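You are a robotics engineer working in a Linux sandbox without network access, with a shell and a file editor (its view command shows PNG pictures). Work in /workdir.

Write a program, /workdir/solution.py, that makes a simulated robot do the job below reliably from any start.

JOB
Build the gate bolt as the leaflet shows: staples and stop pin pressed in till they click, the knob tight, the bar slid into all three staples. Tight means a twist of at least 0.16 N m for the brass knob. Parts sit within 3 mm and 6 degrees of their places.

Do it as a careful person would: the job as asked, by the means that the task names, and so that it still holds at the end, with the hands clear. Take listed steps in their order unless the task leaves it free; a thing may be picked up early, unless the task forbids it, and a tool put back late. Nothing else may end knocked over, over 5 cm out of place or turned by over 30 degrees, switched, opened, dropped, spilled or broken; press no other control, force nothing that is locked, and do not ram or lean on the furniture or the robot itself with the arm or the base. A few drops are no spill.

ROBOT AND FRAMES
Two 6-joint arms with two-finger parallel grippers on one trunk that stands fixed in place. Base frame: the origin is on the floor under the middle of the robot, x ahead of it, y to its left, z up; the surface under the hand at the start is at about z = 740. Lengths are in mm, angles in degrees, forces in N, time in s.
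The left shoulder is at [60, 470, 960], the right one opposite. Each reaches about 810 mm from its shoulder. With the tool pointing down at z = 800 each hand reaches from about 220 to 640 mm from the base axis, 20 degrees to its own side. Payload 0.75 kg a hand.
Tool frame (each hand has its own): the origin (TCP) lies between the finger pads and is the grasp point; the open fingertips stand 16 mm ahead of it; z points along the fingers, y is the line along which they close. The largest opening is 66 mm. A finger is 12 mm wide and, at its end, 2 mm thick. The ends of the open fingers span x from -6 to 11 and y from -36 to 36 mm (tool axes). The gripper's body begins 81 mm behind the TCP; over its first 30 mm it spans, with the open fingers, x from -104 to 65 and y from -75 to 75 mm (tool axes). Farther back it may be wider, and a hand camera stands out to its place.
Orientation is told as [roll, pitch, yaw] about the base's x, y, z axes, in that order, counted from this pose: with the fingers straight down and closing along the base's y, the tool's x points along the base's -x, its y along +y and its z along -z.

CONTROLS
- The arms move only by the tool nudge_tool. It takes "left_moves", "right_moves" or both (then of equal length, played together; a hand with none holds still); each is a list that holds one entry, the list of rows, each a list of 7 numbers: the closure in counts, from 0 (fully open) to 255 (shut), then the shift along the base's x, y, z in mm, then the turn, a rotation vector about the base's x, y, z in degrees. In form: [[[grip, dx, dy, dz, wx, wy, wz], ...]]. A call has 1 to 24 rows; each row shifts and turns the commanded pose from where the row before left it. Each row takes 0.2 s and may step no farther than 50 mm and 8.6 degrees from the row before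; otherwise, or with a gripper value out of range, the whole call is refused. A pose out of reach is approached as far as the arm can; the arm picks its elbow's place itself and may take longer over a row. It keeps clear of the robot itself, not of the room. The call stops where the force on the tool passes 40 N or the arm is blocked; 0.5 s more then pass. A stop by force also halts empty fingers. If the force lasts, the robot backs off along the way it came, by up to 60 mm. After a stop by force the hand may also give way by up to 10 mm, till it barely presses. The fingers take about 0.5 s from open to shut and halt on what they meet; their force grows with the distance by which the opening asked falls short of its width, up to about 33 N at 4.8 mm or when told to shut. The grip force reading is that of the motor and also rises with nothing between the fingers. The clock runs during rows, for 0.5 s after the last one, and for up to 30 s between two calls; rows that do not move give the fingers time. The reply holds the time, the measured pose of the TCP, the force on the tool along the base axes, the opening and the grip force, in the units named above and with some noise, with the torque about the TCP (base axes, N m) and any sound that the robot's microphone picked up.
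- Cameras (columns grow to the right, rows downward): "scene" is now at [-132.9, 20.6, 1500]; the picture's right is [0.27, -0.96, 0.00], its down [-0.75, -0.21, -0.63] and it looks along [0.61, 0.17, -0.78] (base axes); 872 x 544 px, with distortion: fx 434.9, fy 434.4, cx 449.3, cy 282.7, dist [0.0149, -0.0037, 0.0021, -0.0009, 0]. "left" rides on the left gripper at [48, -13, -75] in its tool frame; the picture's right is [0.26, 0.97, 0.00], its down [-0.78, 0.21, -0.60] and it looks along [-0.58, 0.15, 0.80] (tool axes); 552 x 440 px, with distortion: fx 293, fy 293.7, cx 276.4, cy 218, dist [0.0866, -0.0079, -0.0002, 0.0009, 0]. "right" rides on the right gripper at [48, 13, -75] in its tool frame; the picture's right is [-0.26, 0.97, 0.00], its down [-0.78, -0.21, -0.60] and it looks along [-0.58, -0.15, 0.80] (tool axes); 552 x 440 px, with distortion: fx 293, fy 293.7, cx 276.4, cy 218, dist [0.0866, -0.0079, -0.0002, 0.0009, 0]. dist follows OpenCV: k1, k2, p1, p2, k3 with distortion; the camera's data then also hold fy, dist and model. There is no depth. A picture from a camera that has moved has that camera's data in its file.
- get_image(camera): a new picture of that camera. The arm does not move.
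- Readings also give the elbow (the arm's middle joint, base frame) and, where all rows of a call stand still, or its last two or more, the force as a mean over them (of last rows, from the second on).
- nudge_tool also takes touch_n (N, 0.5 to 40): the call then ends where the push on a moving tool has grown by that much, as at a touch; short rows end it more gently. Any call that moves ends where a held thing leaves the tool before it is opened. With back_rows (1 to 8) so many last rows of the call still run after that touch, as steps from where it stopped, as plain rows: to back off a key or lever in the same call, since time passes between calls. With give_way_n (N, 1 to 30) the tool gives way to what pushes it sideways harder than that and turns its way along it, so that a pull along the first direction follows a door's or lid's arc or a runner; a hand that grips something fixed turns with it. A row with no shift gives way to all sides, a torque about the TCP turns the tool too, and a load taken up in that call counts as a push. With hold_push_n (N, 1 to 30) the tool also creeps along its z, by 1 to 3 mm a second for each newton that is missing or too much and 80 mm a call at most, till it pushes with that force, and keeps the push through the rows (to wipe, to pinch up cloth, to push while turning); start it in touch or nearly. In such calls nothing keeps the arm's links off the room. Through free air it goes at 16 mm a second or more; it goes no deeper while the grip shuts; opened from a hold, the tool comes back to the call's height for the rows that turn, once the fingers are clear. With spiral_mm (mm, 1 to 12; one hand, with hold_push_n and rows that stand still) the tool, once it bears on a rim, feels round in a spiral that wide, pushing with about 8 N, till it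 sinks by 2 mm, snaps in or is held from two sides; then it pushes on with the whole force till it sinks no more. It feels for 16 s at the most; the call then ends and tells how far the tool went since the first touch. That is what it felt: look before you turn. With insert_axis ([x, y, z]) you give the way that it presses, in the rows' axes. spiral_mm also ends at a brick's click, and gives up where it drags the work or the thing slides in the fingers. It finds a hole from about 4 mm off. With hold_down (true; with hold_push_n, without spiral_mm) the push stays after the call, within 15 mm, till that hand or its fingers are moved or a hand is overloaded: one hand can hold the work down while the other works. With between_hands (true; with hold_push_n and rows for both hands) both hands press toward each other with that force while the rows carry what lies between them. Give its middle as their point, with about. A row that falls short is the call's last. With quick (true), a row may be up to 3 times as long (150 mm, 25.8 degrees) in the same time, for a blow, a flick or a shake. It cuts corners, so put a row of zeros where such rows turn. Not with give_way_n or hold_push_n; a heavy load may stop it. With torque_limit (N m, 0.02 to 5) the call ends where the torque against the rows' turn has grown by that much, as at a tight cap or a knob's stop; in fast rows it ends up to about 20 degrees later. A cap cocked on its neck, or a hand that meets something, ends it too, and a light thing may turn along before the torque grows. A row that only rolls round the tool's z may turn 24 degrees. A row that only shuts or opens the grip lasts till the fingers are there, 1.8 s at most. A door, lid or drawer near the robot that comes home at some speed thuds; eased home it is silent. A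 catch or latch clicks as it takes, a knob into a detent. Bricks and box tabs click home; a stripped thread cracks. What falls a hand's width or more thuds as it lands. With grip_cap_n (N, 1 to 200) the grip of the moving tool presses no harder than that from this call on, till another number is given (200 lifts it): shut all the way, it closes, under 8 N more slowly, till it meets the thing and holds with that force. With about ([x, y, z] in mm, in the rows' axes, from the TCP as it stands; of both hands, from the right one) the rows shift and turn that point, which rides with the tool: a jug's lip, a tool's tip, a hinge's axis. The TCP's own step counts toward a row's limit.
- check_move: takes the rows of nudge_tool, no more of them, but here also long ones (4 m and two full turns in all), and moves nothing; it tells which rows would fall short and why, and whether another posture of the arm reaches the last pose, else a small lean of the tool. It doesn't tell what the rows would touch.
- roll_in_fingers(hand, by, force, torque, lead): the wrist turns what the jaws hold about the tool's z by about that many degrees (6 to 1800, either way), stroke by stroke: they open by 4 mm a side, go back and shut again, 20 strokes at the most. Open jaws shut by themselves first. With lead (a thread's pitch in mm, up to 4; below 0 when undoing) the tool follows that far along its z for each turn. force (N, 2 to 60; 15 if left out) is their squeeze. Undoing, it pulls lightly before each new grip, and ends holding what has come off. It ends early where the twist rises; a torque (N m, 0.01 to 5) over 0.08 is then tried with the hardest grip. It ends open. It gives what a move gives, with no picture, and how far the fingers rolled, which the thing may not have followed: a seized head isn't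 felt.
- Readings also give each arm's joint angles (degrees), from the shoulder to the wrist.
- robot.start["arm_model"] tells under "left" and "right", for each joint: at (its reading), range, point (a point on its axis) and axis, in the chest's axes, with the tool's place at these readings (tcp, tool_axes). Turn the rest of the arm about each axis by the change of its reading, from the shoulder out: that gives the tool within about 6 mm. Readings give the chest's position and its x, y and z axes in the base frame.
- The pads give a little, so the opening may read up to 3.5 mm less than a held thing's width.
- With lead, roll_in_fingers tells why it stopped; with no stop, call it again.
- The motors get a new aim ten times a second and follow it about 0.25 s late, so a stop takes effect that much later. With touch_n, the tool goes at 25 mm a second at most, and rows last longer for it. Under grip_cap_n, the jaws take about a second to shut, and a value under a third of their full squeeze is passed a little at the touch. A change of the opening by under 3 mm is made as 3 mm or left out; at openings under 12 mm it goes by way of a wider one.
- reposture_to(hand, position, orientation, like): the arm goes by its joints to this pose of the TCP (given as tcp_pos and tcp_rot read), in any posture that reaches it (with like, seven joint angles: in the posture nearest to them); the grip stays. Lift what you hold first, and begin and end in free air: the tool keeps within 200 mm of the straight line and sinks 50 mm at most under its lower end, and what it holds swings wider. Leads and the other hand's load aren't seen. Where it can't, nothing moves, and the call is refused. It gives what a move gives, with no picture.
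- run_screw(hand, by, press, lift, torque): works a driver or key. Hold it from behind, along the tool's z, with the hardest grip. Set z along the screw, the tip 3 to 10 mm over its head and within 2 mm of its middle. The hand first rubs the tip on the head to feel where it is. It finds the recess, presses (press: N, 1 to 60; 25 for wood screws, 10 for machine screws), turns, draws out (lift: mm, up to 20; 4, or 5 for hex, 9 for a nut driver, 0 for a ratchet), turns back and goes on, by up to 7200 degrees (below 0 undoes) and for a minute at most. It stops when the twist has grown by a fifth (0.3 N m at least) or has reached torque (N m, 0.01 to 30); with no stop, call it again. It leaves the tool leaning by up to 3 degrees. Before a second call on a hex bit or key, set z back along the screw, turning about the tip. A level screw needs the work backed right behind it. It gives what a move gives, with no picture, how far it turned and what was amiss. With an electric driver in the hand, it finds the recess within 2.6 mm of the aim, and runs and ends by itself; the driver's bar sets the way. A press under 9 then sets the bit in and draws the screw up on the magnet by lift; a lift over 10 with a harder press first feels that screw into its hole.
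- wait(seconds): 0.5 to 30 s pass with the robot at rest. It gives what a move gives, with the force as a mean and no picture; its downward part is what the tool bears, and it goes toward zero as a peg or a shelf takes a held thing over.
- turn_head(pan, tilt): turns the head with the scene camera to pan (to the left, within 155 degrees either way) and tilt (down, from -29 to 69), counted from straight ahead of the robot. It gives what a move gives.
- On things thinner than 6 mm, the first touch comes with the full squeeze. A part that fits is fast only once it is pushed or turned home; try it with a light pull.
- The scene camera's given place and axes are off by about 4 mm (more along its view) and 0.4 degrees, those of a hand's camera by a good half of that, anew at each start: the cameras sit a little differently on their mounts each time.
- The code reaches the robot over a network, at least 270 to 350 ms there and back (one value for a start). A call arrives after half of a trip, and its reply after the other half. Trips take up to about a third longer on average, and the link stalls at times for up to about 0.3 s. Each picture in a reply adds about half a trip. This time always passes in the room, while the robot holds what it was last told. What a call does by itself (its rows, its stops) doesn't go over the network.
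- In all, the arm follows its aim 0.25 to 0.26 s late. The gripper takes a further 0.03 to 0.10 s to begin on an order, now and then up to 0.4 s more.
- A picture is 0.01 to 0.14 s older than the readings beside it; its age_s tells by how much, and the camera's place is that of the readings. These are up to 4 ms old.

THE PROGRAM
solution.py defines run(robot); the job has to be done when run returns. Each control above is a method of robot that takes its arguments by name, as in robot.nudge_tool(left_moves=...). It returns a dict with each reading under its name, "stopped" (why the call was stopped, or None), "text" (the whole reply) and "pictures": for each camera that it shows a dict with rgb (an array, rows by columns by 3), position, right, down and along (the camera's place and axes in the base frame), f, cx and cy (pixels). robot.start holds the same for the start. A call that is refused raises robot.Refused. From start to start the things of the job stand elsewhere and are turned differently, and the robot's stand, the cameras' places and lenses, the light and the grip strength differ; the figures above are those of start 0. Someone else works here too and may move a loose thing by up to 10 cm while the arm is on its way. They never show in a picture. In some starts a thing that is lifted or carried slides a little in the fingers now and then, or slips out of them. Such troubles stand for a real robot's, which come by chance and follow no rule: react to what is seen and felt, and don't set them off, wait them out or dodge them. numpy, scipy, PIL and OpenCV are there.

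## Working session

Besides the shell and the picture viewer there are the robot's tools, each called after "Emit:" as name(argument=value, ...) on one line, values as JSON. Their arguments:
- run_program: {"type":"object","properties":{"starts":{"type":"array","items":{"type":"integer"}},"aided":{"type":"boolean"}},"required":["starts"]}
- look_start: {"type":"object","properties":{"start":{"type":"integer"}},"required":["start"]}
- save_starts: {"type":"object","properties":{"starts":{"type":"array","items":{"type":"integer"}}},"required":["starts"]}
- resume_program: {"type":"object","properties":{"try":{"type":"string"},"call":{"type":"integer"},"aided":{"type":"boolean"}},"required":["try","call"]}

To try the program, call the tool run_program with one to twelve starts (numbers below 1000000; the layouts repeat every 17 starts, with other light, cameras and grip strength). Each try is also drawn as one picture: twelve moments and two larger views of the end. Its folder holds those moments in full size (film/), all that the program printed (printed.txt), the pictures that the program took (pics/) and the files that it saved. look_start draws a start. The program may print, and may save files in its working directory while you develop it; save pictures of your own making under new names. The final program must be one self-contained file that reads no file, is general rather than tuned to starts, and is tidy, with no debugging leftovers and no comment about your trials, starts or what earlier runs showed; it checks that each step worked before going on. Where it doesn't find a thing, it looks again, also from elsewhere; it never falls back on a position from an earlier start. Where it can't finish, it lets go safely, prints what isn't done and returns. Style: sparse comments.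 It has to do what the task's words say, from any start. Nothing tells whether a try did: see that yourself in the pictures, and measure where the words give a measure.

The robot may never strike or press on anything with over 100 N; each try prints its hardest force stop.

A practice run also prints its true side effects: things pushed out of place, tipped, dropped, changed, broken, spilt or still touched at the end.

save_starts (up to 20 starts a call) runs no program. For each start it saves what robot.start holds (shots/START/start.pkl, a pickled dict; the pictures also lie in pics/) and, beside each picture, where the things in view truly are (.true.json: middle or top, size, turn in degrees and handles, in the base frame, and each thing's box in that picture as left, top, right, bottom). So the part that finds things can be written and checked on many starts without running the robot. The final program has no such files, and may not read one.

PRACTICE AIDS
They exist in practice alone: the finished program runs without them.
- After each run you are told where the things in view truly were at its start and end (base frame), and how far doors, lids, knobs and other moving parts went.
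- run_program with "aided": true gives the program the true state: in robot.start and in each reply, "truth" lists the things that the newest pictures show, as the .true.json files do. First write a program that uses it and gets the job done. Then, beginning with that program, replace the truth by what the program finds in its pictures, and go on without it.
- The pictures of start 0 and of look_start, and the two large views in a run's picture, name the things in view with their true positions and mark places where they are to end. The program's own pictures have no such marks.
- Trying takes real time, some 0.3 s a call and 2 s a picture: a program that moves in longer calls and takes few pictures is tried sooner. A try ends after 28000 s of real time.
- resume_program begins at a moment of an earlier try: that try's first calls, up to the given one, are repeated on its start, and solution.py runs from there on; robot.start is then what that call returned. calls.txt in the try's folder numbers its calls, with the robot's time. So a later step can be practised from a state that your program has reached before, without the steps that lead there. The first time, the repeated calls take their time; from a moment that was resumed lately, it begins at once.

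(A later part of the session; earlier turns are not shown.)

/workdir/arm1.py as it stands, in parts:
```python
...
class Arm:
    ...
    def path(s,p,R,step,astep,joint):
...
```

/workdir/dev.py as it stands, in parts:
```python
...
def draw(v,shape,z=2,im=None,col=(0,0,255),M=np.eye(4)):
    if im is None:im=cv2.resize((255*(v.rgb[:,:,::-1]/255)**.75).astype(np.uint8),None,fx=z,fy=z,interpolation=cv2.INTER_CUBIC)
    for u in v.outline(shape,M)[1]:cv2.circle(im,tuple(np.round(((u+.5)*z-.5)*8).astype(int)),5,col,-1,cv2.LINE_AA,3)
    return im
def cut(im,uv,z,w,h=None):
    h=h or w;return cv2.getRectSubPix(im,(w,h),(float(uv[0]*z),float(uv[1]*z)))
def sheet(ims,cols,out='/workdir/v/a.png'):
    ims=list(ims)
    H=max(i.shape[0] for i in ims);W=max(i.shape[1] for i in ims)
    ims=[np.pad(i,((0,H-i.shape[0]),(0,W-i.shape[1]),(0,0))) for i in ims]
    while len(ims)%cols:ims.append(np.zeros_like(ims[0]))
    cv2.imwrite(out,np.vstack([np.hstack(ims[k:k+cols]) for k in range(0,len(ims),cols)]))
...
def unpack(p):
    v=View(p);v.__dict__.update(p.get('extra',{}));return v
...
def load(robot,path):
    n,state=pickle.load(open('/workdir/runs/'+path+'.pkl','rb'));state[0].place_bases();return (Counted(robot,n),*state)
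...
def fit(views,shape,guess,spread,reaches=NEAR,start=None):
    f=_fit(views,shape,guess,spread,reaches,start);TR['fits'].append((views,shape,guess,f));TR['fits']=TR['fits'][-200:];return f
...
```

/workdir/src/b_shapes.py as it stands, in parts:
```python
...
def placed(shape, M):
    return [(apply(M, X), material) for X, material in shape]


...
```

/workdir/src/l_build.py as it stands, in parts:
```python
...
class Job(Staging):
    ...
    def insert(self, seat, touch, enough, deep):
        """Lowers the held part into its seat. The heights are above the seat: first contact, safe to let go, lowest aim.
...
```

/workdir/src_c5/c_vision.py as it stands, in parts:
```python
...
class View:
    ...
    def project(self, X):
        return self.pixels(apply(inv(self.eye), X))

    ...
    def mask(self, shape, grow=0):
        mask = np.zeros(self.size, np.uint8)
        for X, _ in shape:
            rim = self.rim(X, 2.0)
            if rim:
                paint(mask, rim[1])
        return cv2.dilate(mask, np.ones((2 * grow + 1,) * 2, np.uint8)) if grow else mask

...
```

```bash
cd /workdir; cat dev.py L mont.py
```

```text
import sys,pickle,glob,time,json,os
for _f in sorted(glob.glob('/workdir/src/*.py')): exec(compile(open(_f).read(),_f,'exec'))
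np.set_printoptions(precision=2,suppress=True,linewidth=170)
def log(*a):
    with open('log.txt','a') as f: print(*a,file=f)
def draw(v,shape,z=2,im=None,col=(0,0,255),M=np.eye(4)):
    if im is None:im=cv2.resize((255*(v.rgb[:,:,::-1]/255)**.75).astype(np.uint8),None,fx=z,fy=z,interpolation=cv2.INTER_CUBIC)
    for u in v.outline(shape,M)[1]:cv2.circle(im,tuple(np.round(((u+.5)*z-.5)*8).astype(int)),5,col,-1,cv2.LINE_AA,3)
    return im
def cut(im,uv,z,w,h=None):
    h=h or w;return cv2.getRectSubPix(im,(w,h),(float(uv[0]*z),float(uv[1]*z)))
def sheet(ims,cols,out='/workdir/v/a.png'):
    ims=list(ims)
    H=max(i.shape[0] for i in ims);W=max(i.shape[1] for i in ims)
    ims=[np.pad(i,((0,H-i.shape[0]),(0,W-i.shape[1]),(0,0))) for i in ims]
    while len(ims)%cols:ims.append(np.zeros_like(ims[0]))
    cv2.imwrite(out,np.vstack([np.hstack(ims[k:k+cols]) for k in range(0,len(ims),cols)]))
def pack(v):
    return dict(rgb=v.rgb,position=v.told[:3,3],right=v.told[:3,0],down=v.told[:3,1],along=v.told[:3,2],f=v.K[0,0],fy=v.K[1,1],cx=v.K[0,2],cy=v.K[1,2],dist=v.dist,extra={k:getattr(v,k) for k in ('camera','state','eye','opening','tool','hidden') if hasattr(v,k)})
def unpack(p):
    v=View(p);v.__dict__.update(p.get('extra',{}));return v
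def roughmask(v):
    m=((v.maps['steel']>.6)&(v.maps['light']<np.percentile(v.maps['light'],2)+1.1)).astype(np.uint8);t=np.zeros_like(m)
    for poly in ([(0,110),(180,110),(180,170),(20,440),(0,440)],[(320,195),(335,162),(380,165),(552,260),(552,440),(380,440)]):
        p=np.array(poly)
        if v.camera=='right':p=p*[-1,1]+[552,0]
        cv2.fillPoly(t,[p],1)
    v.hidden=cv2.dilate(m&t,np.ones((7,7),np.uint8));return v
class Counted:
    def __init__(s,r,n=0):s.r=r;s.n=n;s.start=r.start;s.Refused=r.Refused
    def __getattr__(s,k):
        if k.startswith('__') or k in('r','truth','last'):raise AttributeError(k)
        f=getattr(s.r,k)
        def g(**a):
            s.n+=1;r=f(**a);s.last=r
            if isinstance(r,dict) and r.get('truth'):s.truth=r['truth']
            return r
        return g
    def __getstate__(s):return {'n':s.n}
    def __setstate__(s,d):s.__dict__.update(d)

KIND={'oak show board':BOARD,'back plate':BACK,'keeper plate':KEEPER,'slide bar':BAR,'guide staple':STAPLE,'brass knob':KNOB,'stop pin':PIN,'plate rest':REST,'staple rack':RACK}
NAME={'oak show board':'board','back plate':'back plate','keeper plate':'keeper plate','slide bar':'bar','guide staple':'staple','brass knob':'knob','stop pin':'pin','plate rest':'rest','staple rack':'rack'}
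def from_truth(t):
    n=t['name'];c=np.array(t['centre'],float);Z=turn(z=t['yaw'])
    if n=='leaflet':return None
    if n in('guide staple','brass knob','stop pin'):M=pose(c)@Z@turn(y=90)@shift(z={'g':-1.1,'b':-12.8,'s':-5}[n[0]])
    elif n=='oak show board':M=pose([c[0],c[1],768])@Z
    elif n=='slide bar':M=pose(c)@Z
    else:M=pose(c)@Z@shift(z=-t['size'][2]/2)
    return KINDS[NAME[n]].at(M)
def snap(a,name):
    v=a.look();pickle.dump(pack(v),open(f'view_{name}.pkl','wb'));return v
def show(a,tag=''):
    r=a.reply;h=a.hand
    log(tag,'tip',apply(a.tool,TIP),'F',np.array(r[h+'_wrist_force']),'M',np.array(r[h+'_moment']),'o',a.opening,'g',r[h+'_grasp_force'],'t',r['t'],'stop',r['stopped'])
def save(name,robot,*state):pickle.dump((robot.n,state),open(f'ck_{name}.pkl','wb'));log('ck',name,robot.n)
def tru(robot,name):
    return [(t['centre'],t['yaw'],t['tilt'],t['foot_top_z']) for t in robot.truth if name in t['name']]
def film(a,name,shapes=()):
    v=snap(a,name);im=draw(v,[],2)
    for s in shapes:im=draw(v,s,2,im)
    cv2.imwrite(f'f_{name}.png',im);return v

def best(a,cands):
    return max(cands,key=lambda c:min(a.ease(c[0]),25)-c[1])[0]
def sound(a):
    t=[l for l in a.reply['text'].split('\n') if not l.startswith(('left','right','chest','head','t:'))]
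    if t:log('   TEXT',t)
def load(robot,path):
    n,state=pickle.load(open('/workdir/runs/'+path+'.pkl','rb'));state[0].place_bases();return (Counted(robot,n),*state)
def resume_arm(robot,h,cal):
    a=Arm(robot,h,cal);a.grip=int(np.clip(255*(1-a.opening/65.9),0,255)) if robot.start[h+'_grasp_force']<10 else 255;return a

# ---- tracing
import traceback
_fit=fit;TR={'n':0,'depth':0,'fits':[],'job':None}
def fit(views,shape,guess,spread,reaches=NEAR,start=None):
    f=_fit(views,shape,guess,spread,reaches,start);TR['fits'].append((views,shape,guess,f));TR['fits']=TR['fits'][-200:];return f
def brief(x):
    if isinstance(x,Arm):return x.hand
    if isinstance(x,Thing):return x.name+str(np.round(x.centre).astype(int))
    if isinstance(x,Grip):return f'grip(z{np.round(x.pose[:3,2],2)},o{x.opening:.0f},w{x.weight:.2f})'
    if isinstance(x,np.ndarray) and x.shape==(4,4):return f'@{np.round(x[:3,3],1)}'
    if isinstance(x,np.ndarray):return str(np.round(x,1)) if x.size<8 else '[..]'
    if isinstance(x,list) and len(x)>4:return ''
    if isinstance(x,(tuple,list)):return '('+','.join(map(brief,x[:4]))+')'
    if isinstance(x,(float,np.floating)):return f'{x:.2f}'
    if isinstance(x,(int,str,bool,np.bool_)) or x is None:return str(x)
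    return type(x).__name__
def traced(cls,name,pics=False,after=None):
    if not hasattr(cls,name):return
    f=getattr(cls,name)
    def g(self,*a,**k):
        n0=self.robot.n;ind='  '*TR['depth'];t0=time.process_time()
        if pics:TR['fits']=[]
        if name in HEAD:log(f'{ind}{n0} > {name}',*map(brief,a))
        TR['depth']+=1;r=None
        try:
            r=f(self,*a,**k);return r
        except Trouble as e:
            r='!! '+str(e);raise
        finally:
            TR['depth']-=1;dt=time.process_time()-t0
            if self.robot.n>n0 or name not in('park','open_to'):log(f'{ind}{n0}-{self.robot.n} {name}',*([] if name in HEAD else map(brief,a)),'=>',brief(r),after(self,a,k) if after else '',f'cpu{dt:.1f}' if dt>1.5 else '')
            if pics and TR['fits']:
                by={}
                for x in TR['fits']:
                    key=(len(x[1]),id(x[0][0].rgb))
                    if key not in by or x[3].score>=by[key][3].score:by[key]=x
                ims={}
                for vs,sh,gs,ft in by.values():
                    log(f'{ind}    fit[{len(sh)}]x{len(TR["fits"])} s={ft.score:.2f} n={ft.count} d=',np.r_[ft.pose[:3,3]-gs[:3,3],rotvec(ft.pose[:3,:3]@gs[:3,:3].T)].round(1))
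                    for v in vs:ims[id(v.rgb)]=draw(v,sh,1.5,ims.get(id(v.rgb)),M=ft.pose)
                for j,im in enumerate(ims.values()):cv2.imwrite(f'f{self.robot.n:04d}_{name}{j}.jpg',im)
                pickle.dump([([pack(v) for v in vs],sh,gs,ft.pose) for vs,sh,gs,ft in by.values()],open(f'v{self.robot.n:04d}_{name}.pkl','wb'))
    setattr(cls,name,g)
HEAD=('pick','move','fetch','insert','press','put_down','pull','slide','recover','seek','make_room','tighten','let_go')
for _n in HEAD+('plan_mount','plan_move','park','turn_knob','choose_builder','calibrate'):traced(Job,_n)
for _n in('examine','confirm','sight','see_seated','see_bar','see_knob','sight_mark','review'):traced(Job,_n,True)
def _miss(a,ar,k):
    pt=k.get('point',next((x for x in ar[1:] if isinstance(x,np.ndarray)),TIP));return f"miss {a.miss(ar[0],pt).round(1)} F{a.reply[a.hand+'_wrist_force']}"
traced(Arm,'settle',after=_miss);traced(Arm,'lower',after=_miss);traced(Arm,'travel',after=lambda a,ar,k:f'q{a.q.round(0)} t{a.reply["t"]}')
traced(Arm,'shove');traced(Arm,'open_to',after=lambda a,ar,k:f'o={a.opening}')
_read=Arm.read
def _r(a,reply):
    n=len(a.sounds);_read(a,reply)
    if a.sounds[n:] or reply.get('stopped'):log('      ***',a.robot.n,a.sounds[n:],reply.get('stopped'))
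Arm.read=_r
def keep(job,name):
    pickle.dump(job,open(f'ck_{name}.pkl','wb'));log('=== ck',name,job.robot.n)
def restore(robot,path):
    job=pickle.load(open('/workdir/runs/'+path+'.pkl','rb'));job.robot.__init__(robot,job.robot.n)
    for t in job.things+job.lost+[a.part for a in(job.left,job.right) if a.part]:
        if t.name in KINDS and t.name not in WOOD:t.__dict__.update(KINDS[t.name].at(t.pose).__dict__)
    job.things=[ROBOT if t.name=='robot' else t for t in job.things]
    return job
def truth(job,*names):
    job.robot.get_image(camera='scene')
    log('TRUTH',[(t['name'],t['centre'],t['yaw'],t['tilt'],t['foot_top_z']) for t in job.robot.truth if any(n in t['name'] for n in names)])
def one(job,name):return min((t for t in job.things if t.name==name),key=lambda t:-t.centre[1])
_send=Arm.send
def _s(a,aims,*ar,**k):
    r=_send(a,aims,*ar,**k)
    if TR.get('verbose') or abs(a.aim-a.q).max()>4:log('       send',a.robot.n,len(aims),'aim',a.aim.round(1),'q',a.q.round(1),'raw',a.reply[a.hand+'_joint angles'],[l for l in a.reply['text'].split('\n') if not l.startswith(('left_','right_','chest','head','t:'))])
    return r
Arm.send=_s
def resync(a):
    q=a.q.copy();r=a.reply;h=a.hand
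    a.read(a.robot.reposture_to(hand=h,position=r[h+'_tcp_pos'],orientation=r[h+'_tcp_rot'],like=r[h+'_joint angles']));a.aim=q;a.bias=a.aim-a.q;log('resync',a.bias)
def retry(job,f,n=3):
    for k in range(n):
        try:return f()
        except Trouble as e:
            log('TROUBLE',e)
            if k==n-1:raise
            for a in(job.left,job.right):
                if a.part:
                    if a.opening>3:raise
                    job.things.append(a.part);a.part=None
                if a.tip[2]<830:a.open_to(40);a.rise(40)

_attempt=Job.attempt
def _att(job,step,*a):
    name=job.todo[0][0].replace(' ','_');log('\n#####',name,job.robot.n,'t',job.builder.reply['t'],'real',round(time.time()-TR.setdefault('t0',time.time())),'cpu',round(time.process_time()));keep(job,name)
    def st(*a):
        try:return step(*a)
        except Trouble as e:log('TROUBLE',job.robot.n,name,e);raise
    return _attempt(job,st,*a)
Job.attempt=_att
def final(job):
    r=job.robot.get_image(camera='scene')
    if r.get('truth'):
        b=[t for t in r['truth'] if 'board' in t['name']][0];B=pose((*b['centre'][:2],768),(0,0,b['yaw']))
        log('FINAL',[(NAME.get(t['name']),apply(inv(B),t['centre']).round(1).tolist(),t['tilt']) for t in r['truth'] if NAME.get(t['name']) not in(None,)+WOOD])
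def go(robot,path=None,until=None):
    job=restore(robot,path) if path else Job(Counted(robot))
    if path:
        steps=list(job.steps());job.todo=[[s for s in steps if s[0]==t[0]][0] for t in job.todo]
    if until:job.todo=job.todo[:[s[0] for s in job.todo].index(until)+1]
    try:job.build();print('BUILT');log('BUILT')
    except Trouble as e:print('GAVE UP',job.todo[0][0],e);log('GAVE UP',e)
    except Exception:log(traceback.format_exc());print('CRASH',traceback.format_exc()[-300:])
    keep(job,'end');job.withdraw();final(job);return job
#!/bin/bash
# L run [grep -v pattern]
cat /workdir/runs/$1*/log.txt | grep -Ev "park .* None|${2:-zzzz}" | sed 's/(board[^)]*) //; s/=> None//; s/  */ /2g' | cut -c1-${W:-170}
import sys,cv2,numpy as np
# usage: mont.py out cols scale [rot] files...
out=sys.argv[1];cols=int(sys.argv[2]);sc=float(sys.argv[3]);fs=sys.argv[4:]
rot=False
if fs[0]=='rot':rot=True;fs=fs[1:]
ims=[]
for f in fs:
    i=cv2.imread(f)
    if rot:i=i[::-1,::-1].copy()
    i=cv2.resize(i,None,fx=sc,fy=sc,interpolation=cv2.INTER_CUBIC if sc>1 else cv2.INTER_AREA)
    cv2.putText(i,f.split('/')[-1][:-4],(3,14),0,.5,(0,0,255),1)
    ims.append(i)
H=max(i.shape[0] for i in ims);W=max(i.shape[1] for i in ims)
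ims=[np.pad(i,((0,H-i.shape[0]),(0,W-i.shape[1]),(0,0))) for i in ims]
while len(ims)%cols:ims.append(np.zeros_like(ims[0]))
cv2.imwrite(out,np.vstack([np.hstack(ims[k:k+cols]) for k in range(0,len(ims),cols)]))
```

```bash
cd /workdir; ls runs/036_start3 | head -120 | tr '\n' ' '; W=150 ./L 036_start3 'travel|send|settle|open_to|plan_mount' | sed -n '/set_staple_1/,$p' | head -70
```

```text
calls.txt ck_bring_the_board_within_reach.pkl ck_choose_an_arm.pkl ck_end.pkl ck_find_the_board.pkl ck_find_the_parts.pkl ck_lay_the_back_plate_on_its_pegs.pkl ck_lay_the_keeper_plate_on_its_pegs.pkl ck_set_staple_1.pkl f0006_sight_mark0.jpg f0009_sight_mark0.jpg f0011_sight_mark0.jpg f0013_sight_mark0.jpg f0020_sight_mark0.jpg f0023_sight_mark0.jpg f0026_review0.jpg f0026_review1.jpg f0026_sight_mark0.jpg f0031_sight_mark0.jpg f0034_sight_mark0.jpg f0036_sight_mark0.jpg f0038_sight_mark0.jpg f0041_sight_mark0.jpg f0043_sight_mark0.jpg f0046_sight_mark0.jpg f0049_sight_mark0.jpg f0052_sight_mark0.jpg f0055_sight_mark0.jpg f0058_sight_mark0.jpg f0060_sight_mark0.jpg f0063_sight_mark0.jpg f0066_sight_mark0.jpg f0069_sight_mark0.jpg f0072_sight_mark0.jpg f0080_examine0.jpg f0080_examine1.jpg f0086_examine0.jpg f0086_examine1.jpg f0090_examine0.jpg f0090_examine1.jpg f0094_examine0.jpg f0094_examine1.jpg f0098_examine0.jpg f0098_examine1.jpg f0105_examine0.jpg f0105_examine1.jpg f0110_examine0.jpg f0110_examine1.jpg f0115_examine0.jpg f0115_examine1.jpg f0119_examine0.jpg f0119_examine1.jpg f0122_confirm0.jpg f0160_sight_mark0.jpg f0181_sight_mark0.jpg f0184_sight_mark0.jpg f0187_sight_mark0.jpg f0190_sight_mark0.jpg f0193_sight_mark0.jpg f0197_examine0.jpg f0197_examine1.jpg f0200_confirm0.jpg f0212_sight0.jpg f0226_see_seated0.jpg f0231_examine0.jpg f0231_examine1.jpg f0233_confirm0.jpg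 f0242_sight0.jpg f0257_see_seated0.jpg f0261_examine0.jpg f0261_examine1.jpg f0264_confirm0.jpg f0273_sight0.jpg f0288_see_seated0.jpg f0293_review0.jpg f0297_examine0.jpg f0297_examine1.jpg f0301_confirm0.jpg f0310_sight0.jpg f0330_see_seated0.jpg f0335_review0.jpg f0339_examine0.jpg f0339_examine1.jpg f0343_confirm0.jpg f0354_review0.jpg f0359_examine0.jpg f0359_examine1.jpg f0362_confirm0.jpg f0373_review0.jpg f0378_examine0.jpg f0378_examine1.jpg f0381_confirm0.jpg f0393_review0.jpg f0398_examine0.jpg f0398_examine1.jpg f0401_confirm0.jpg f0421_examine0.jpg f0421_examine1.jpg f0424_confirm0.jpg f0438_sight0.jpg f0456_sight0.jpg f0472_sight0.jpg f0485_sight0.jpg f0501_sight0.jpg f0516_sight0.jpg film film.png log.txt pics printed.txt solution.py v0006_sight_mark.pkl v0009_sight_mark.pkl v0011_sight_mark.pkl v0013_sight_mark.pkl v0020_sight_mark.pkl v0023_sight_mark.pkl v0026_review.pkl v0026_sight_mark.pkl v0031_sight_mark.pkl ##### set_staple_1 257 t 650.8 real 235 cpu 42
=== ck set_staple_1 257
257 > fetch staple[404 81 747] (@[-55. 0. 5.],@[-55. 0. 5.])
  257-261 examine staple[404 81 747] => staple[404 81 747] 
      fit[5]x13 s=0.55 n=198 d= [-0.2 -0.1 0. -0. -0. 1. ]
  261 > pick left staple[404 81 747] grip(z[ 0.77 0. -0.64],o41,w0.80) @[-1.1 0. 7. ]
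    264-264 confirm View staple[405 81 747] 
        fit[5]x1 s=0.46 n=129 d= [ 1.2 -0.1 -0.1 0. 0. 0.2]
  261-269 pick 
257-269 fetch => @[-55. 0. 5.] 
269 > insert @[-55. 0. 5.] 16 12 7
  272-273 sight 
      fit[5]x2 s=0.98 n=138 d= [ 0.3 0.2 1.4 -0.9 -0.7 -0.5]
      fit[32]x2 s=0.88 n=215 d= [-0.2 -0. -0.4 0. 0.1 0.1]
  276-283 lower @[525.6 361.4 800.4] [21.5 0.5 31. ] => -1.90 miss [ 0.2 1. 1.8 -0.5 -0.2 -0.1] F[-2.6, -0.9, -0.8] 
269-283 insert 
285-288 see_seated staple[527 351 779] @[-55. 0. 5.] 8 => !! the staple is not in its seat 
    fit[32]x4 s=0.92 n=329 d= [ 0. -0.1 -0.2 -0.1 0. 0.2]
    fit[5]x4 s=0.02 n=78 d= [-0. -0.1 0. 0. 0. -0.1]
TROUBLE 288 set_staple_1 the staple is not in its seat
288 > recover
  288 > let_go left
  288-289 let_go 
  289 > let_go right
  289-290 let_go 
  290-293 review 
      fit[32]x6 s=0.87 n=211 d= [ 0.4 0.1 0. -0. -0. 0.9]
      fit[9]x6 s=1.00 n=130 d= [-3.8 -0.2 -0.1 0. -0. -0.2]
      fit[6]x6 s=0.81 n=112 d= [-2.1 -0.5 -0.1 -0. -0. -2.8]
  293 > seek
  293-293 seek 
288-293 recover 
293 > fetch staple[527 351 779] (@[-55. 0. 5.],@[-55. 0. 5.])
  293-297 examine staple[527 351 779] => staple[527 353 776] cpu1.7
      fit[32]x26 s=0.93 n=604 d= [-0.2 0.3 0.1 0.1 0.1 -0.1]
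      fit[5]x26 s=0.37 n=142 d= [ 2.3 -1.1 -8.8 13.1 -15.5 8.4]
  297 > pick left staple[527 353 776] grip(z[ 0.77 0. -0.64],o48,w1.00) @[-1.1 0. 7. ]
    301-301 confirm View staple[528 350 775] 
        fit[5]x1 s=0.41 n=140 d= [ 1. -2.6 -0. 0. -0. 1.7]
  297-307 pick 
293-307 fetch => @[-55. 0. 5.] cpu2.0
307 > insert @[-55. 0. 5.] 16 12 7
  309-310 sight 
      fit[5]x2 s=0.88 n=148 d= [-0.5 1.3 -0.3 4.8 2.1 -0.5]
      fit[32]x2 s=0.87 n=203 d= [ 0.6 0.2 0.1 0.1 -0.1 -0.2]
  315-325 lower @[525.9 363.1 802. ] [24.9 -0.8 30.6] => -0.75 miss [-0.4 1.1 0.7 -1.3 0.2 0. ] F[-2.3, -3.0, 3.4] 
307-325 insert 
327-330 see_seated staple[528 351 780] @[-55. 0. 5.] 8 => !! the staple is not in its seat 
    fit[32]x4 s=0.91 n=327 d= [-0.1 -0.4 -0.2 -0.1 -0. -0. ]
    fit[5]x4 s=0.01 n=77 d= [-0.1 -0.1 0. 0. -0.1 -0.1]
TROUBLE 330 set_staple_1 the staple is not in its seat
330 > recover
  330 > let_go left
  330-331 let_go 
  331 > let_go right
  331-332 let_go 
  332-335 review 
      fit[32]x6 s=0.88 n=211 d= [ 0.5 0.1 0.1 -0. -0. 0.7]
      fit[9]x6 s=1.00 n=130 d= [-3.8 -0.2 -0.2 0. -0. -0.2]
      fit[6]x6 s=0.81 n=111 d= [ 0.8 -0.3 -0. -0. -0. 3.2]
  335 > seek
  335-335 seek 
330-335 recover 
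335 > fetch staple[528 351 780] (@[-55. 0. 5.],@[-55. 0. 5.])
  335-339 examine staple[528 351 780] => staple[545 365 777] 
      fit[32]x26 s=0.94 n=607 d= [-0.1 0.4 0. 0. 0. -0.1]
      fit[5]x26 s=0.39 n=143 d= [ 2.5 -2.5 -8.3 23.3 -11. -4.3]
  339 > move staple[545 365 777] (grip(z[ 0.77 0. -0.64],o48,w1.00),grip(z[ 0.77 0. -0.64],o41,w0.80))
    339-339 plan_move staple[545 365 777] (grip(z[ 0.77 0. -0.64],o48,w1.00),grip(z[ 0.77 0. -0.64],o41,w0.80)) () => (left,grip(z[-0.27 0.34 0.9 ],o3
    339 > pick left staple[545 365 777] grip(z[-0.27 0.34 0.9 ],o33,w0.32) @[ 5.3 2.4 23.2]
```

```bash
cd /workdir; cat > /tmp/a.py <<'E'
import sys;sys.path.insert(0,'/workdir')
from dev import *
d=pickle.load(open('runs/036_start3/v0288_see_seated.pkl','rb'))
vs,sh,gs,p=d[-1];v=unpack(vs[0])
uv=v.project(p[:3,3]);z=4
im=cv2.resize((255*(v.rgb[:,:,::-1]/255)**.45).astype(np.uint8),None,fx=z,fy=z,interpolation=cv2.INTER_CUBIC)
a=cut(im,uv,z,600);b=cut(draw(v,sh,z,im.copy(),M=p),uv,z,600)
print(v.rgb[int(uv[1])-10:int(uv[1])+10:2,int(uv[0])-20:int(uv[0])+20:3,1])
d=pickle.load(open('runs/036_start3/v0297_examine.pkl','rb'))
vs,sh,gs,p2=d[-1];ims=[a,b]
for pv in vs:
    v=unpack(pv);uv=v.project(p[:3,3])
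    im=cv2.resize((255*(v.rgb[:,:,::-1]/255)**.45).astype(np.uint8),None,fx=z,fy=z,interpolation=cv2.INTER_CUBIC)
    ims+=[cut(im,uv,z,600),cut(draw(v,sh,z,im.copy(),M=p),uv,z,600)]
sheet([ims[0],ims[2],ims[4],ims[1],ims[3],ims[5]],3)
E
python3 /tmp/a.py
```

```text
[[63 63 60 60 56 54 54 62 62 62 60 63 62 59]
 [63 62 60 57 57 53 56 61 62 60 62 61 61 60]
 [64 63 58 57 52 51 58 62 63 61 61 61 58 59]
 [62 60 56 55 53 54 60 61 61 61 61 58 60 59]
 [61 59 57 51 51 59 62 62 60 61 61 60 60 59]
 [61 59 53 53 53 61 61 62 61 59 60 59 60 60]
 [59 55 51 54 57 61 63 62 62 62 61 60 62 60]
 [57 55 51 53 60 64 62 62 60 60 61 59 61 62]
 [54 52 51 56 61 64 62 63 61 61 61 61 62 61]
 [53 52 52 61 63 63 63 63 62 60 61 60 64 57]]
```

View /workdir/v/a.png

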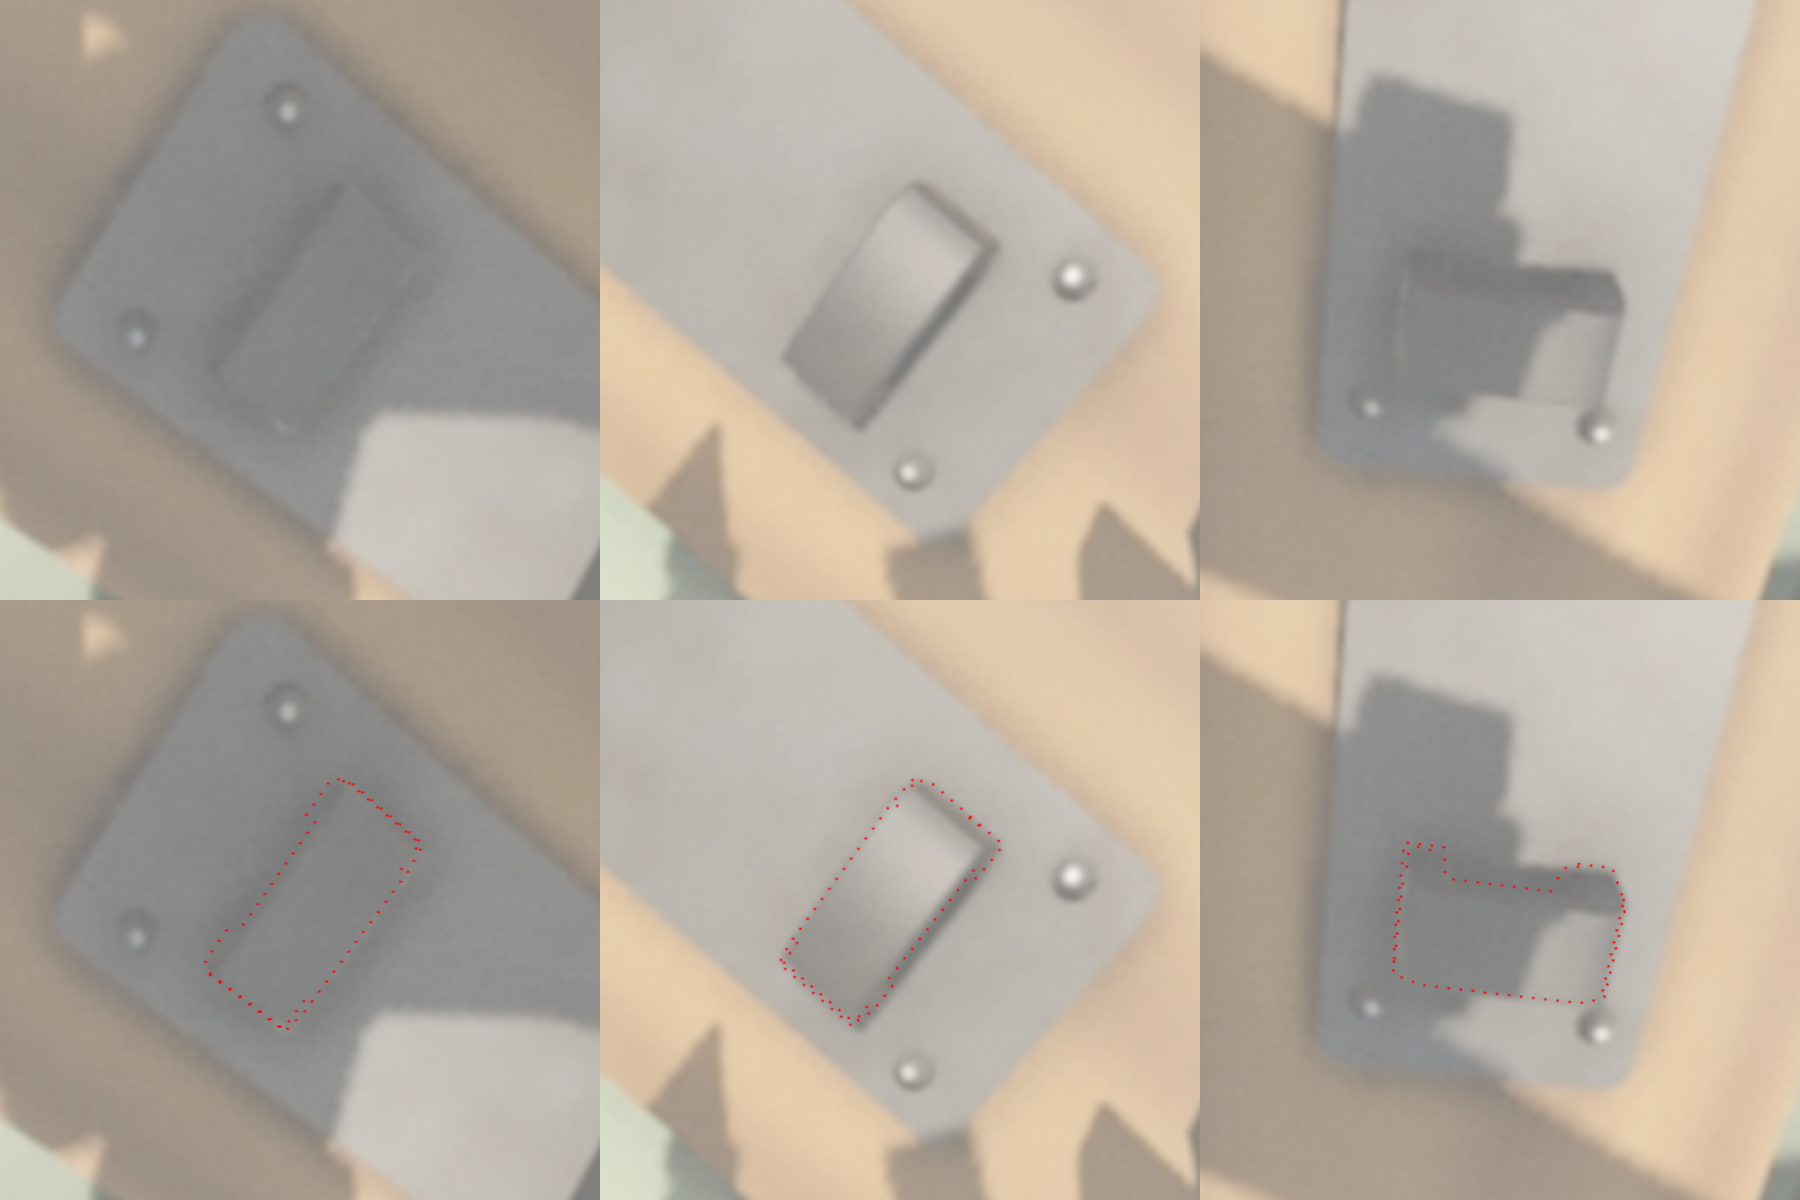

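```bash
cd /workdir; cat > /tmp/a.py <<'E'
import sys;sys.path.insert(0,'/workdir')
from dev import *
def region(v,sh,M,name='steel'):
    m=v.mask(placed(sh,M));core=cv2.erode(m,np.ones((3,3),np.uint8))>0
    ring=(cv2.dilate(m,np.ones((13,13),np.uint8))>0)&~(cv2.dilate(m,np.ones((5,5),np.uint8))>0)
    ok=v.hidden==0
    f=lambda k,a:float(np.mean(v.maps[k][a&ok])) if (a&ok).any() else np.nan
    return f('steel',core),f('steel',ring),f('light',core)-f('light',ring)
for r in('036_start3','036_start10'):
  for fn in sorted(glob.glob(f'runs/{r}/v*_examine.pkl'))[:26]:
    for vs,sh,gs,p in pickle.load(open(fn,'rb')):
        if len(sh) not in(5,2):continue
        vs=[unpack(v) for v in vs];f=fit(vs,sh,p,[1,1,1,1,1,1],(2,))
        print(r[4:],fn[-16:-12],'staple' if len(sh)==5 else 'pin   ',p[:3,3].round(),p[2,:3].round(1),'%.2f'%f.score,f.count,np.array([region(v,sh,p) for v in vs]).ravel().round(2))
E
python3 /tmp/a.py; for s in 3 10; do python3 -c "
import json
d=json.load(open('shots/$s/pics/000_scene.true.json')) if 0 else None
" ; done; ls shots/3 shots/3/pics
```

```text
start3 0080 staple [ 397. -234.  758.] [ 0.  0. -1.] 0.33 157 [ 0.74  0.14 -0.61  0.53  0.02 -0.68]
start3 0080 pin    [ 397. -229.  748.] [-1. -0.  0.] 0.52 101 [ 0.9   0.16 -0.68  0.7   0.01 -0.84]
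start3 0086 staple [237. -75. 756.] [ 0.  1. -0.] 0.11 125 [ 0.66  0.41 -0.4   0.65  0.66  0.02]
start3 0086 pin    [236. -89. 748.] [-1.  0. -0.] 0.16 97 [ 0.72  0.47 -0.2   0.66  0.65  0.  ]
start3 0090 staple [241. -52. 758.] [-0.  0. -1.] 0.18 160 [ 0.74  0.53 -0.44  0.66  0.51  0.07]
start3 0090 pin    [245. -36. 748.] [-1.  0.  0.] 0.20 96 [ 0.49  0.43 -0.15  0.85  0.57 -0.44]
start3 0094 staple [238.  26. 758.] [ 0. -0. -1.] 0.20 153 [ 0.51  0.34 -0.31  0.96  0.71 -0.55]
start3 0094 pin    [236.   1. 762.] [ 0. -0. -1.] 0.21 58 [ 0.57  0.43 -0.15  0.93  0.86 -0.65]
start3 0098 staple [241. -73. 758.] [-0.  0. -1.] 0.17 162 [ 0.75  0.53 -0.42  0.64  0.49  0.03]
start3 0098 pin    [245. -80. 748.] [-1. -0. -0.] 0.18 103 [ 0.49  0.44 -0.15  0.65  0.49  0.03]
start3 0105 staple [405.  81. 747.] [-1.  0.  0.] 0.62 203 [ 0.73  0.08 -0.5   0.62  0.02 -0.65]
start3 0110 staple [ 300. -180.  748.] [-1.  0.  0.] 0.69 208 [ 0.66  0.02 -0.47  0.72  0.06 -0.47]
start3 0115 staple [439. 163. 747.] [-1. -0. -0.] 0.77 205 [ 0.71  0.07 -0.53  0.68  0.02 -0.72]
start3 0261 staple [405.  81. 747.] [-1.  0.  0.] 0.55 196 [ 0.94  0.31 -0.23  0.91  0.28 -0.29]
start3 0297 staple [544. 366. 777.] [ 0.3 -0.2 -0.9] 0.37 141 [ 0.81  0.42 -0.09  0.91  0.59 -0.16]
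start3 0339 staple [544. 365. 778.] [ 0.3 -0.3 -0.9] 0.36 153 [ 0.82  0.42 -0.1   0.93  0.61 -0.16]
start3 0359 staple [544. 365. 780.] [ 0.3 -0.3 -0.9] 0.34 167 [ 0.97  0.58 -0.2   0.9   0.63 -0.29]
start3 0378 staple [550. 367. 782.] [-0.3  0.1 -1. ] 0.36 168 [ 0.98  0.57 -0.2   0.91  0.59 -0.22]
start3 0398 staple [439. 163. 747.] [-1. -0. -0.] 0.65 198 [ 0.71  0.05 -0.53  0.77  0.11 -0.77]
start3 0421 staple [429. 155. 747.] [-1.  0. -0.] 0.63 197 [ 0.87  0.28 -0.33  0.93  0.35 -0.28]
start10 0056 staple [249. -34. 758.] [ 0.  0. -1.] 0.17 154 [ 0.85  0.65 -0.34  0.94  0.82  0.01]
start10 0056 pin    [253. -32. 748.] [-1.  0. -0.] 0.19 101 [ 0.68  0.59 -0.15  0.92  0.75  0.02]
start10 0060 staple [248. -91. 756.] [-0.  1. -0.] 0.13 140 [ 0.89  0.66 -0.32  0.96  0.96 -0.02]
start10 0060 pin    [253. -78. 748.] [-1. -0.  0.] 0.11 100 [ 0.54  0.56 -0.12  0.96  0.77  0.01]
start10 0064 staple [413. 105. 747.] [-1. -0.  0.] 0.78 194 [ 0.89  0.21 -0.17  0.82  0.11 -0.7 ]
start10 0069 staple [ 498. -119.  747.] [-1.  0. -0.] 0.73 203 [ 0.82  0.17 -0.66  0.92  0.23 -0.26]
start10 0074 staple [244. -44. 756.] [-0.  1. -0.] 0.12 144 [ 0.7   0.52 -0.29  0.93  0.95  0.52]
start10 0074 pin    [242. -49. 748.] [-1.  0. -0.] 0.17 101 [ 0.78  0.61 -0.37  0.92  0.95  0.06]
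start10 0078 staple [245.  30. 758.] [ 0.  0. -1.] 0.20 160 [ 0.75  0.51 -0.24  0.95  0.91 -0.34]
start10 0078 pin    [249.  23. 748.] [-1. -0. -0.] 0.18 98 [ 0.62  0.48 -0.23  0.96  0.85 -0.39]
start10 0084 staple [ 347. -253.  756.] [-0.  1.  0.] 0.37 128 [ 0.69  0.15 -0.82  0.65  0.26 -0.39]
start10 0089 staple [531. 712. 747.] [-1. -0.  0.] 0.00 194 [0.32 0.28 0.03 0.14 0.16 0.02]
start10 0089 pin    [533. 702. 748.] [-1. -0. -0.] 0.00 93 [ 0.33  0.29  0.03  0.12  0.13 -0.  ]
start10 0094 staple [645.  95. 747.] [-1.  0. -0.] 0.86 198 [ 0.89  0.13 -0.4   0.73  0.07 -0.82]
start10 0099 staple [551. 726. 758.] [-0. -0. -1.] 0.00 143 [ 0.14  0.16 -0.17  0.12  0.12 -0.01]
start10 0099 pin    [549. 733. 762.] [-0. -0. -1.] 0.01 69 [ 0.16  0.16 -0.14  0.12  0.12 -0.04]
start10 0104 staple [250.  27. 757.] [ 0. -0. -1.] 0.34 148 [ 0.86  0.62 -0.4   0.96  0.72 -0.82]
start10 0104 pin    [250.  20. 762.] [-0.  0. -1.] 0.27 60 [ 0.9   0.69 -0.37  0.98  0.85 -0.88]
start10 0108 staple [396. 505. 756.] [-0.1 -0.2 -1. ] 0.49 149 [ 0.39  0.29 -0.13  0.47  0.33 -0.4 ]
start10 0115 staple [250. -30. 758.] [-0.  0. -1.] 0.23 152 [ 0.96  0.77 -0.48  0.75  0.56 -0.27]
start10 0115 pin    [252. -24. 748.] [-1. -0. -0.] 0.25 101 [ 0.96  0.74 -0.45  0.65  0.53 -0.21]
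start10 0121 staple [ 250. -156.  758.] [ 0. -0. -1.] 0.21 152 [ 0.87  0.68 -0.37  0.93  0.69 -0.43]
start10 0121 pin    [ 251. -148.  762.] [-0. -0. -1.] 0.14 65 [ 0.8   0.65 -0.22  0.9   0.7  -0.38]
start10 0127 staple [ 243. -125.  756.] [-0.  1.  0.] 0.13 146 [ 0.56  0.58 -0.5   0.96  0.95  0.03]
start10 0127 pin    [ 242. -120.  748.] [-1.  0. -0.] 0.16 101 [ 0.84  0.61 -0.1   0.95  0.94 -0.  ]
start10 0137 staple [245.  75. 758.] [-0. -0. -1.] 0.22 158 [ 0.71  0.5  -0.27  0.97  0.91 -0.33]
start10 0137 pin    [251.  83. 748.] [-1. -0. -0.] 0.20 95 [ 0.67  0.52 -0.2   0.95  0.84 -0.67]
start10 0141 staple [245. 106. 758.] [ 0.  0. -1.] 0.21 157 [ 0.7   0.49 -0.27  0.97  0.89 -0.38]
start10 0141 pin    [251. 115. 748.] [-1. -0.  0.] 0.19 96 [ 0.67  0.53 -0.2   0.95  0.85 -0.67]
start10 0145 staple [248.  67. 758.] [ 0.  0. -1.] 0.16 153 [ 0.68  0.5  -0.22  0.96  0.71 -0.46]
start10 0145 pin    [251.  59. 748.] [-1. -0.  0.] 0.20 101 [ 0.58  0.47 -0.19  0.96  0.69 -0.54]
start10 0149 staple [248. 109. 758.] [-0. -0. -1.] 0.20 157 [ 0.85  0.63 -0.35  0.91  0.8   0.03]
start10 0149 pin    [252. 117. 748.] [-1. -0. -0.] 0.17 101 [ 0.66  0.57 -0.16  0.9   0.73  0.05]
start10 0153 staple [245.  44. 758.] [ 0. -0. -1.] 0.20 157 [ 0.72  0.49 -0.24  0.96  0.91 -0.33]
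start10 0153 pin    [248.  37. 748.] [-1. -0. -0.] 0.16 96 [ 0.6   0.47 -0.23  0.96  0.86 -0.36]
start10 0162 staple [ 250. -240.  756.] [-0.  1.  0.] 0.15 131 [ 0.54  0.52 -0.14  0.92  0.74 -0.31]
start10 0162 pin    [ 251. -234.  748.] [-1. -0.  0.] 0.17 98 [ 0.59  0.52 -0.22  0.9   0.72 -0.09]
start10 0166 staple [ 252. -284.  756.] [-0.  1.  0.] 0.12 140 [ 0.56  0.54 -0.15  0.94  0.85 -0.01]
start10 0166 pin    [ 253. -260.  748.] [-1.  0.  0.] 0.16 99 [ 0.43  0.53 -0.23  0.98  0.8  -0.06]
start10 0170 staple [ 251. -204.  758.] [ 0.  0. -1.] 0.13 154 [ 0.62  0.58 -0.41  0.95  0.83 -0.09]
start10 0170 pin    [ 252. -183.  748.] [-1. -0.  0.] 0.14 98 [ 0.4   0.52 -0.27  0.99  0.79  0.01]
start10 0174 staple [ 249. -260.  758.] [-0.  0. -1.] 0.14 159 [ 0.91  0.64 -0.34  0.94  0.88  0.05]
start10 0174 pin    [ 251. -241.  748.] [-1.  0.  0.] 0.14 99 [ 0.84  0.62 -0.3   0.99  0.94 -0.03]
start10 0178 staple [ 254. -347.  756.] [-0.  1.  0.] 0.12 157 [ 0.68  0.59 -0.19  0.95  0.83 -0.12]
start10 0178 pin    [ 252. -355.  748.] [-1. -0.  0.] 0.10 101 [ 0.89  0.64 -0.31  0.92  0.91  0.03]
start10 0195 staple [241. 171. 756.] [0. 1. 0.] 0.17 134 [ 0.77  0.61 -0.17  0.98  0.97 -0.54]
start10 0195 pin    [242. 165. 762.] [-0. -0. -1.] 0.23 71 [ 0.77  0.6  -0.17  0.98  0.98 -0.49]
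shots/3:
pics
start.pkl

shots/3/pics:
000_left.json
000_left.png
000_left.true.json
000_right.json
000_right.png
000_right.true.json
000_scene.json
000_scene.png
000_scene.true.json
```

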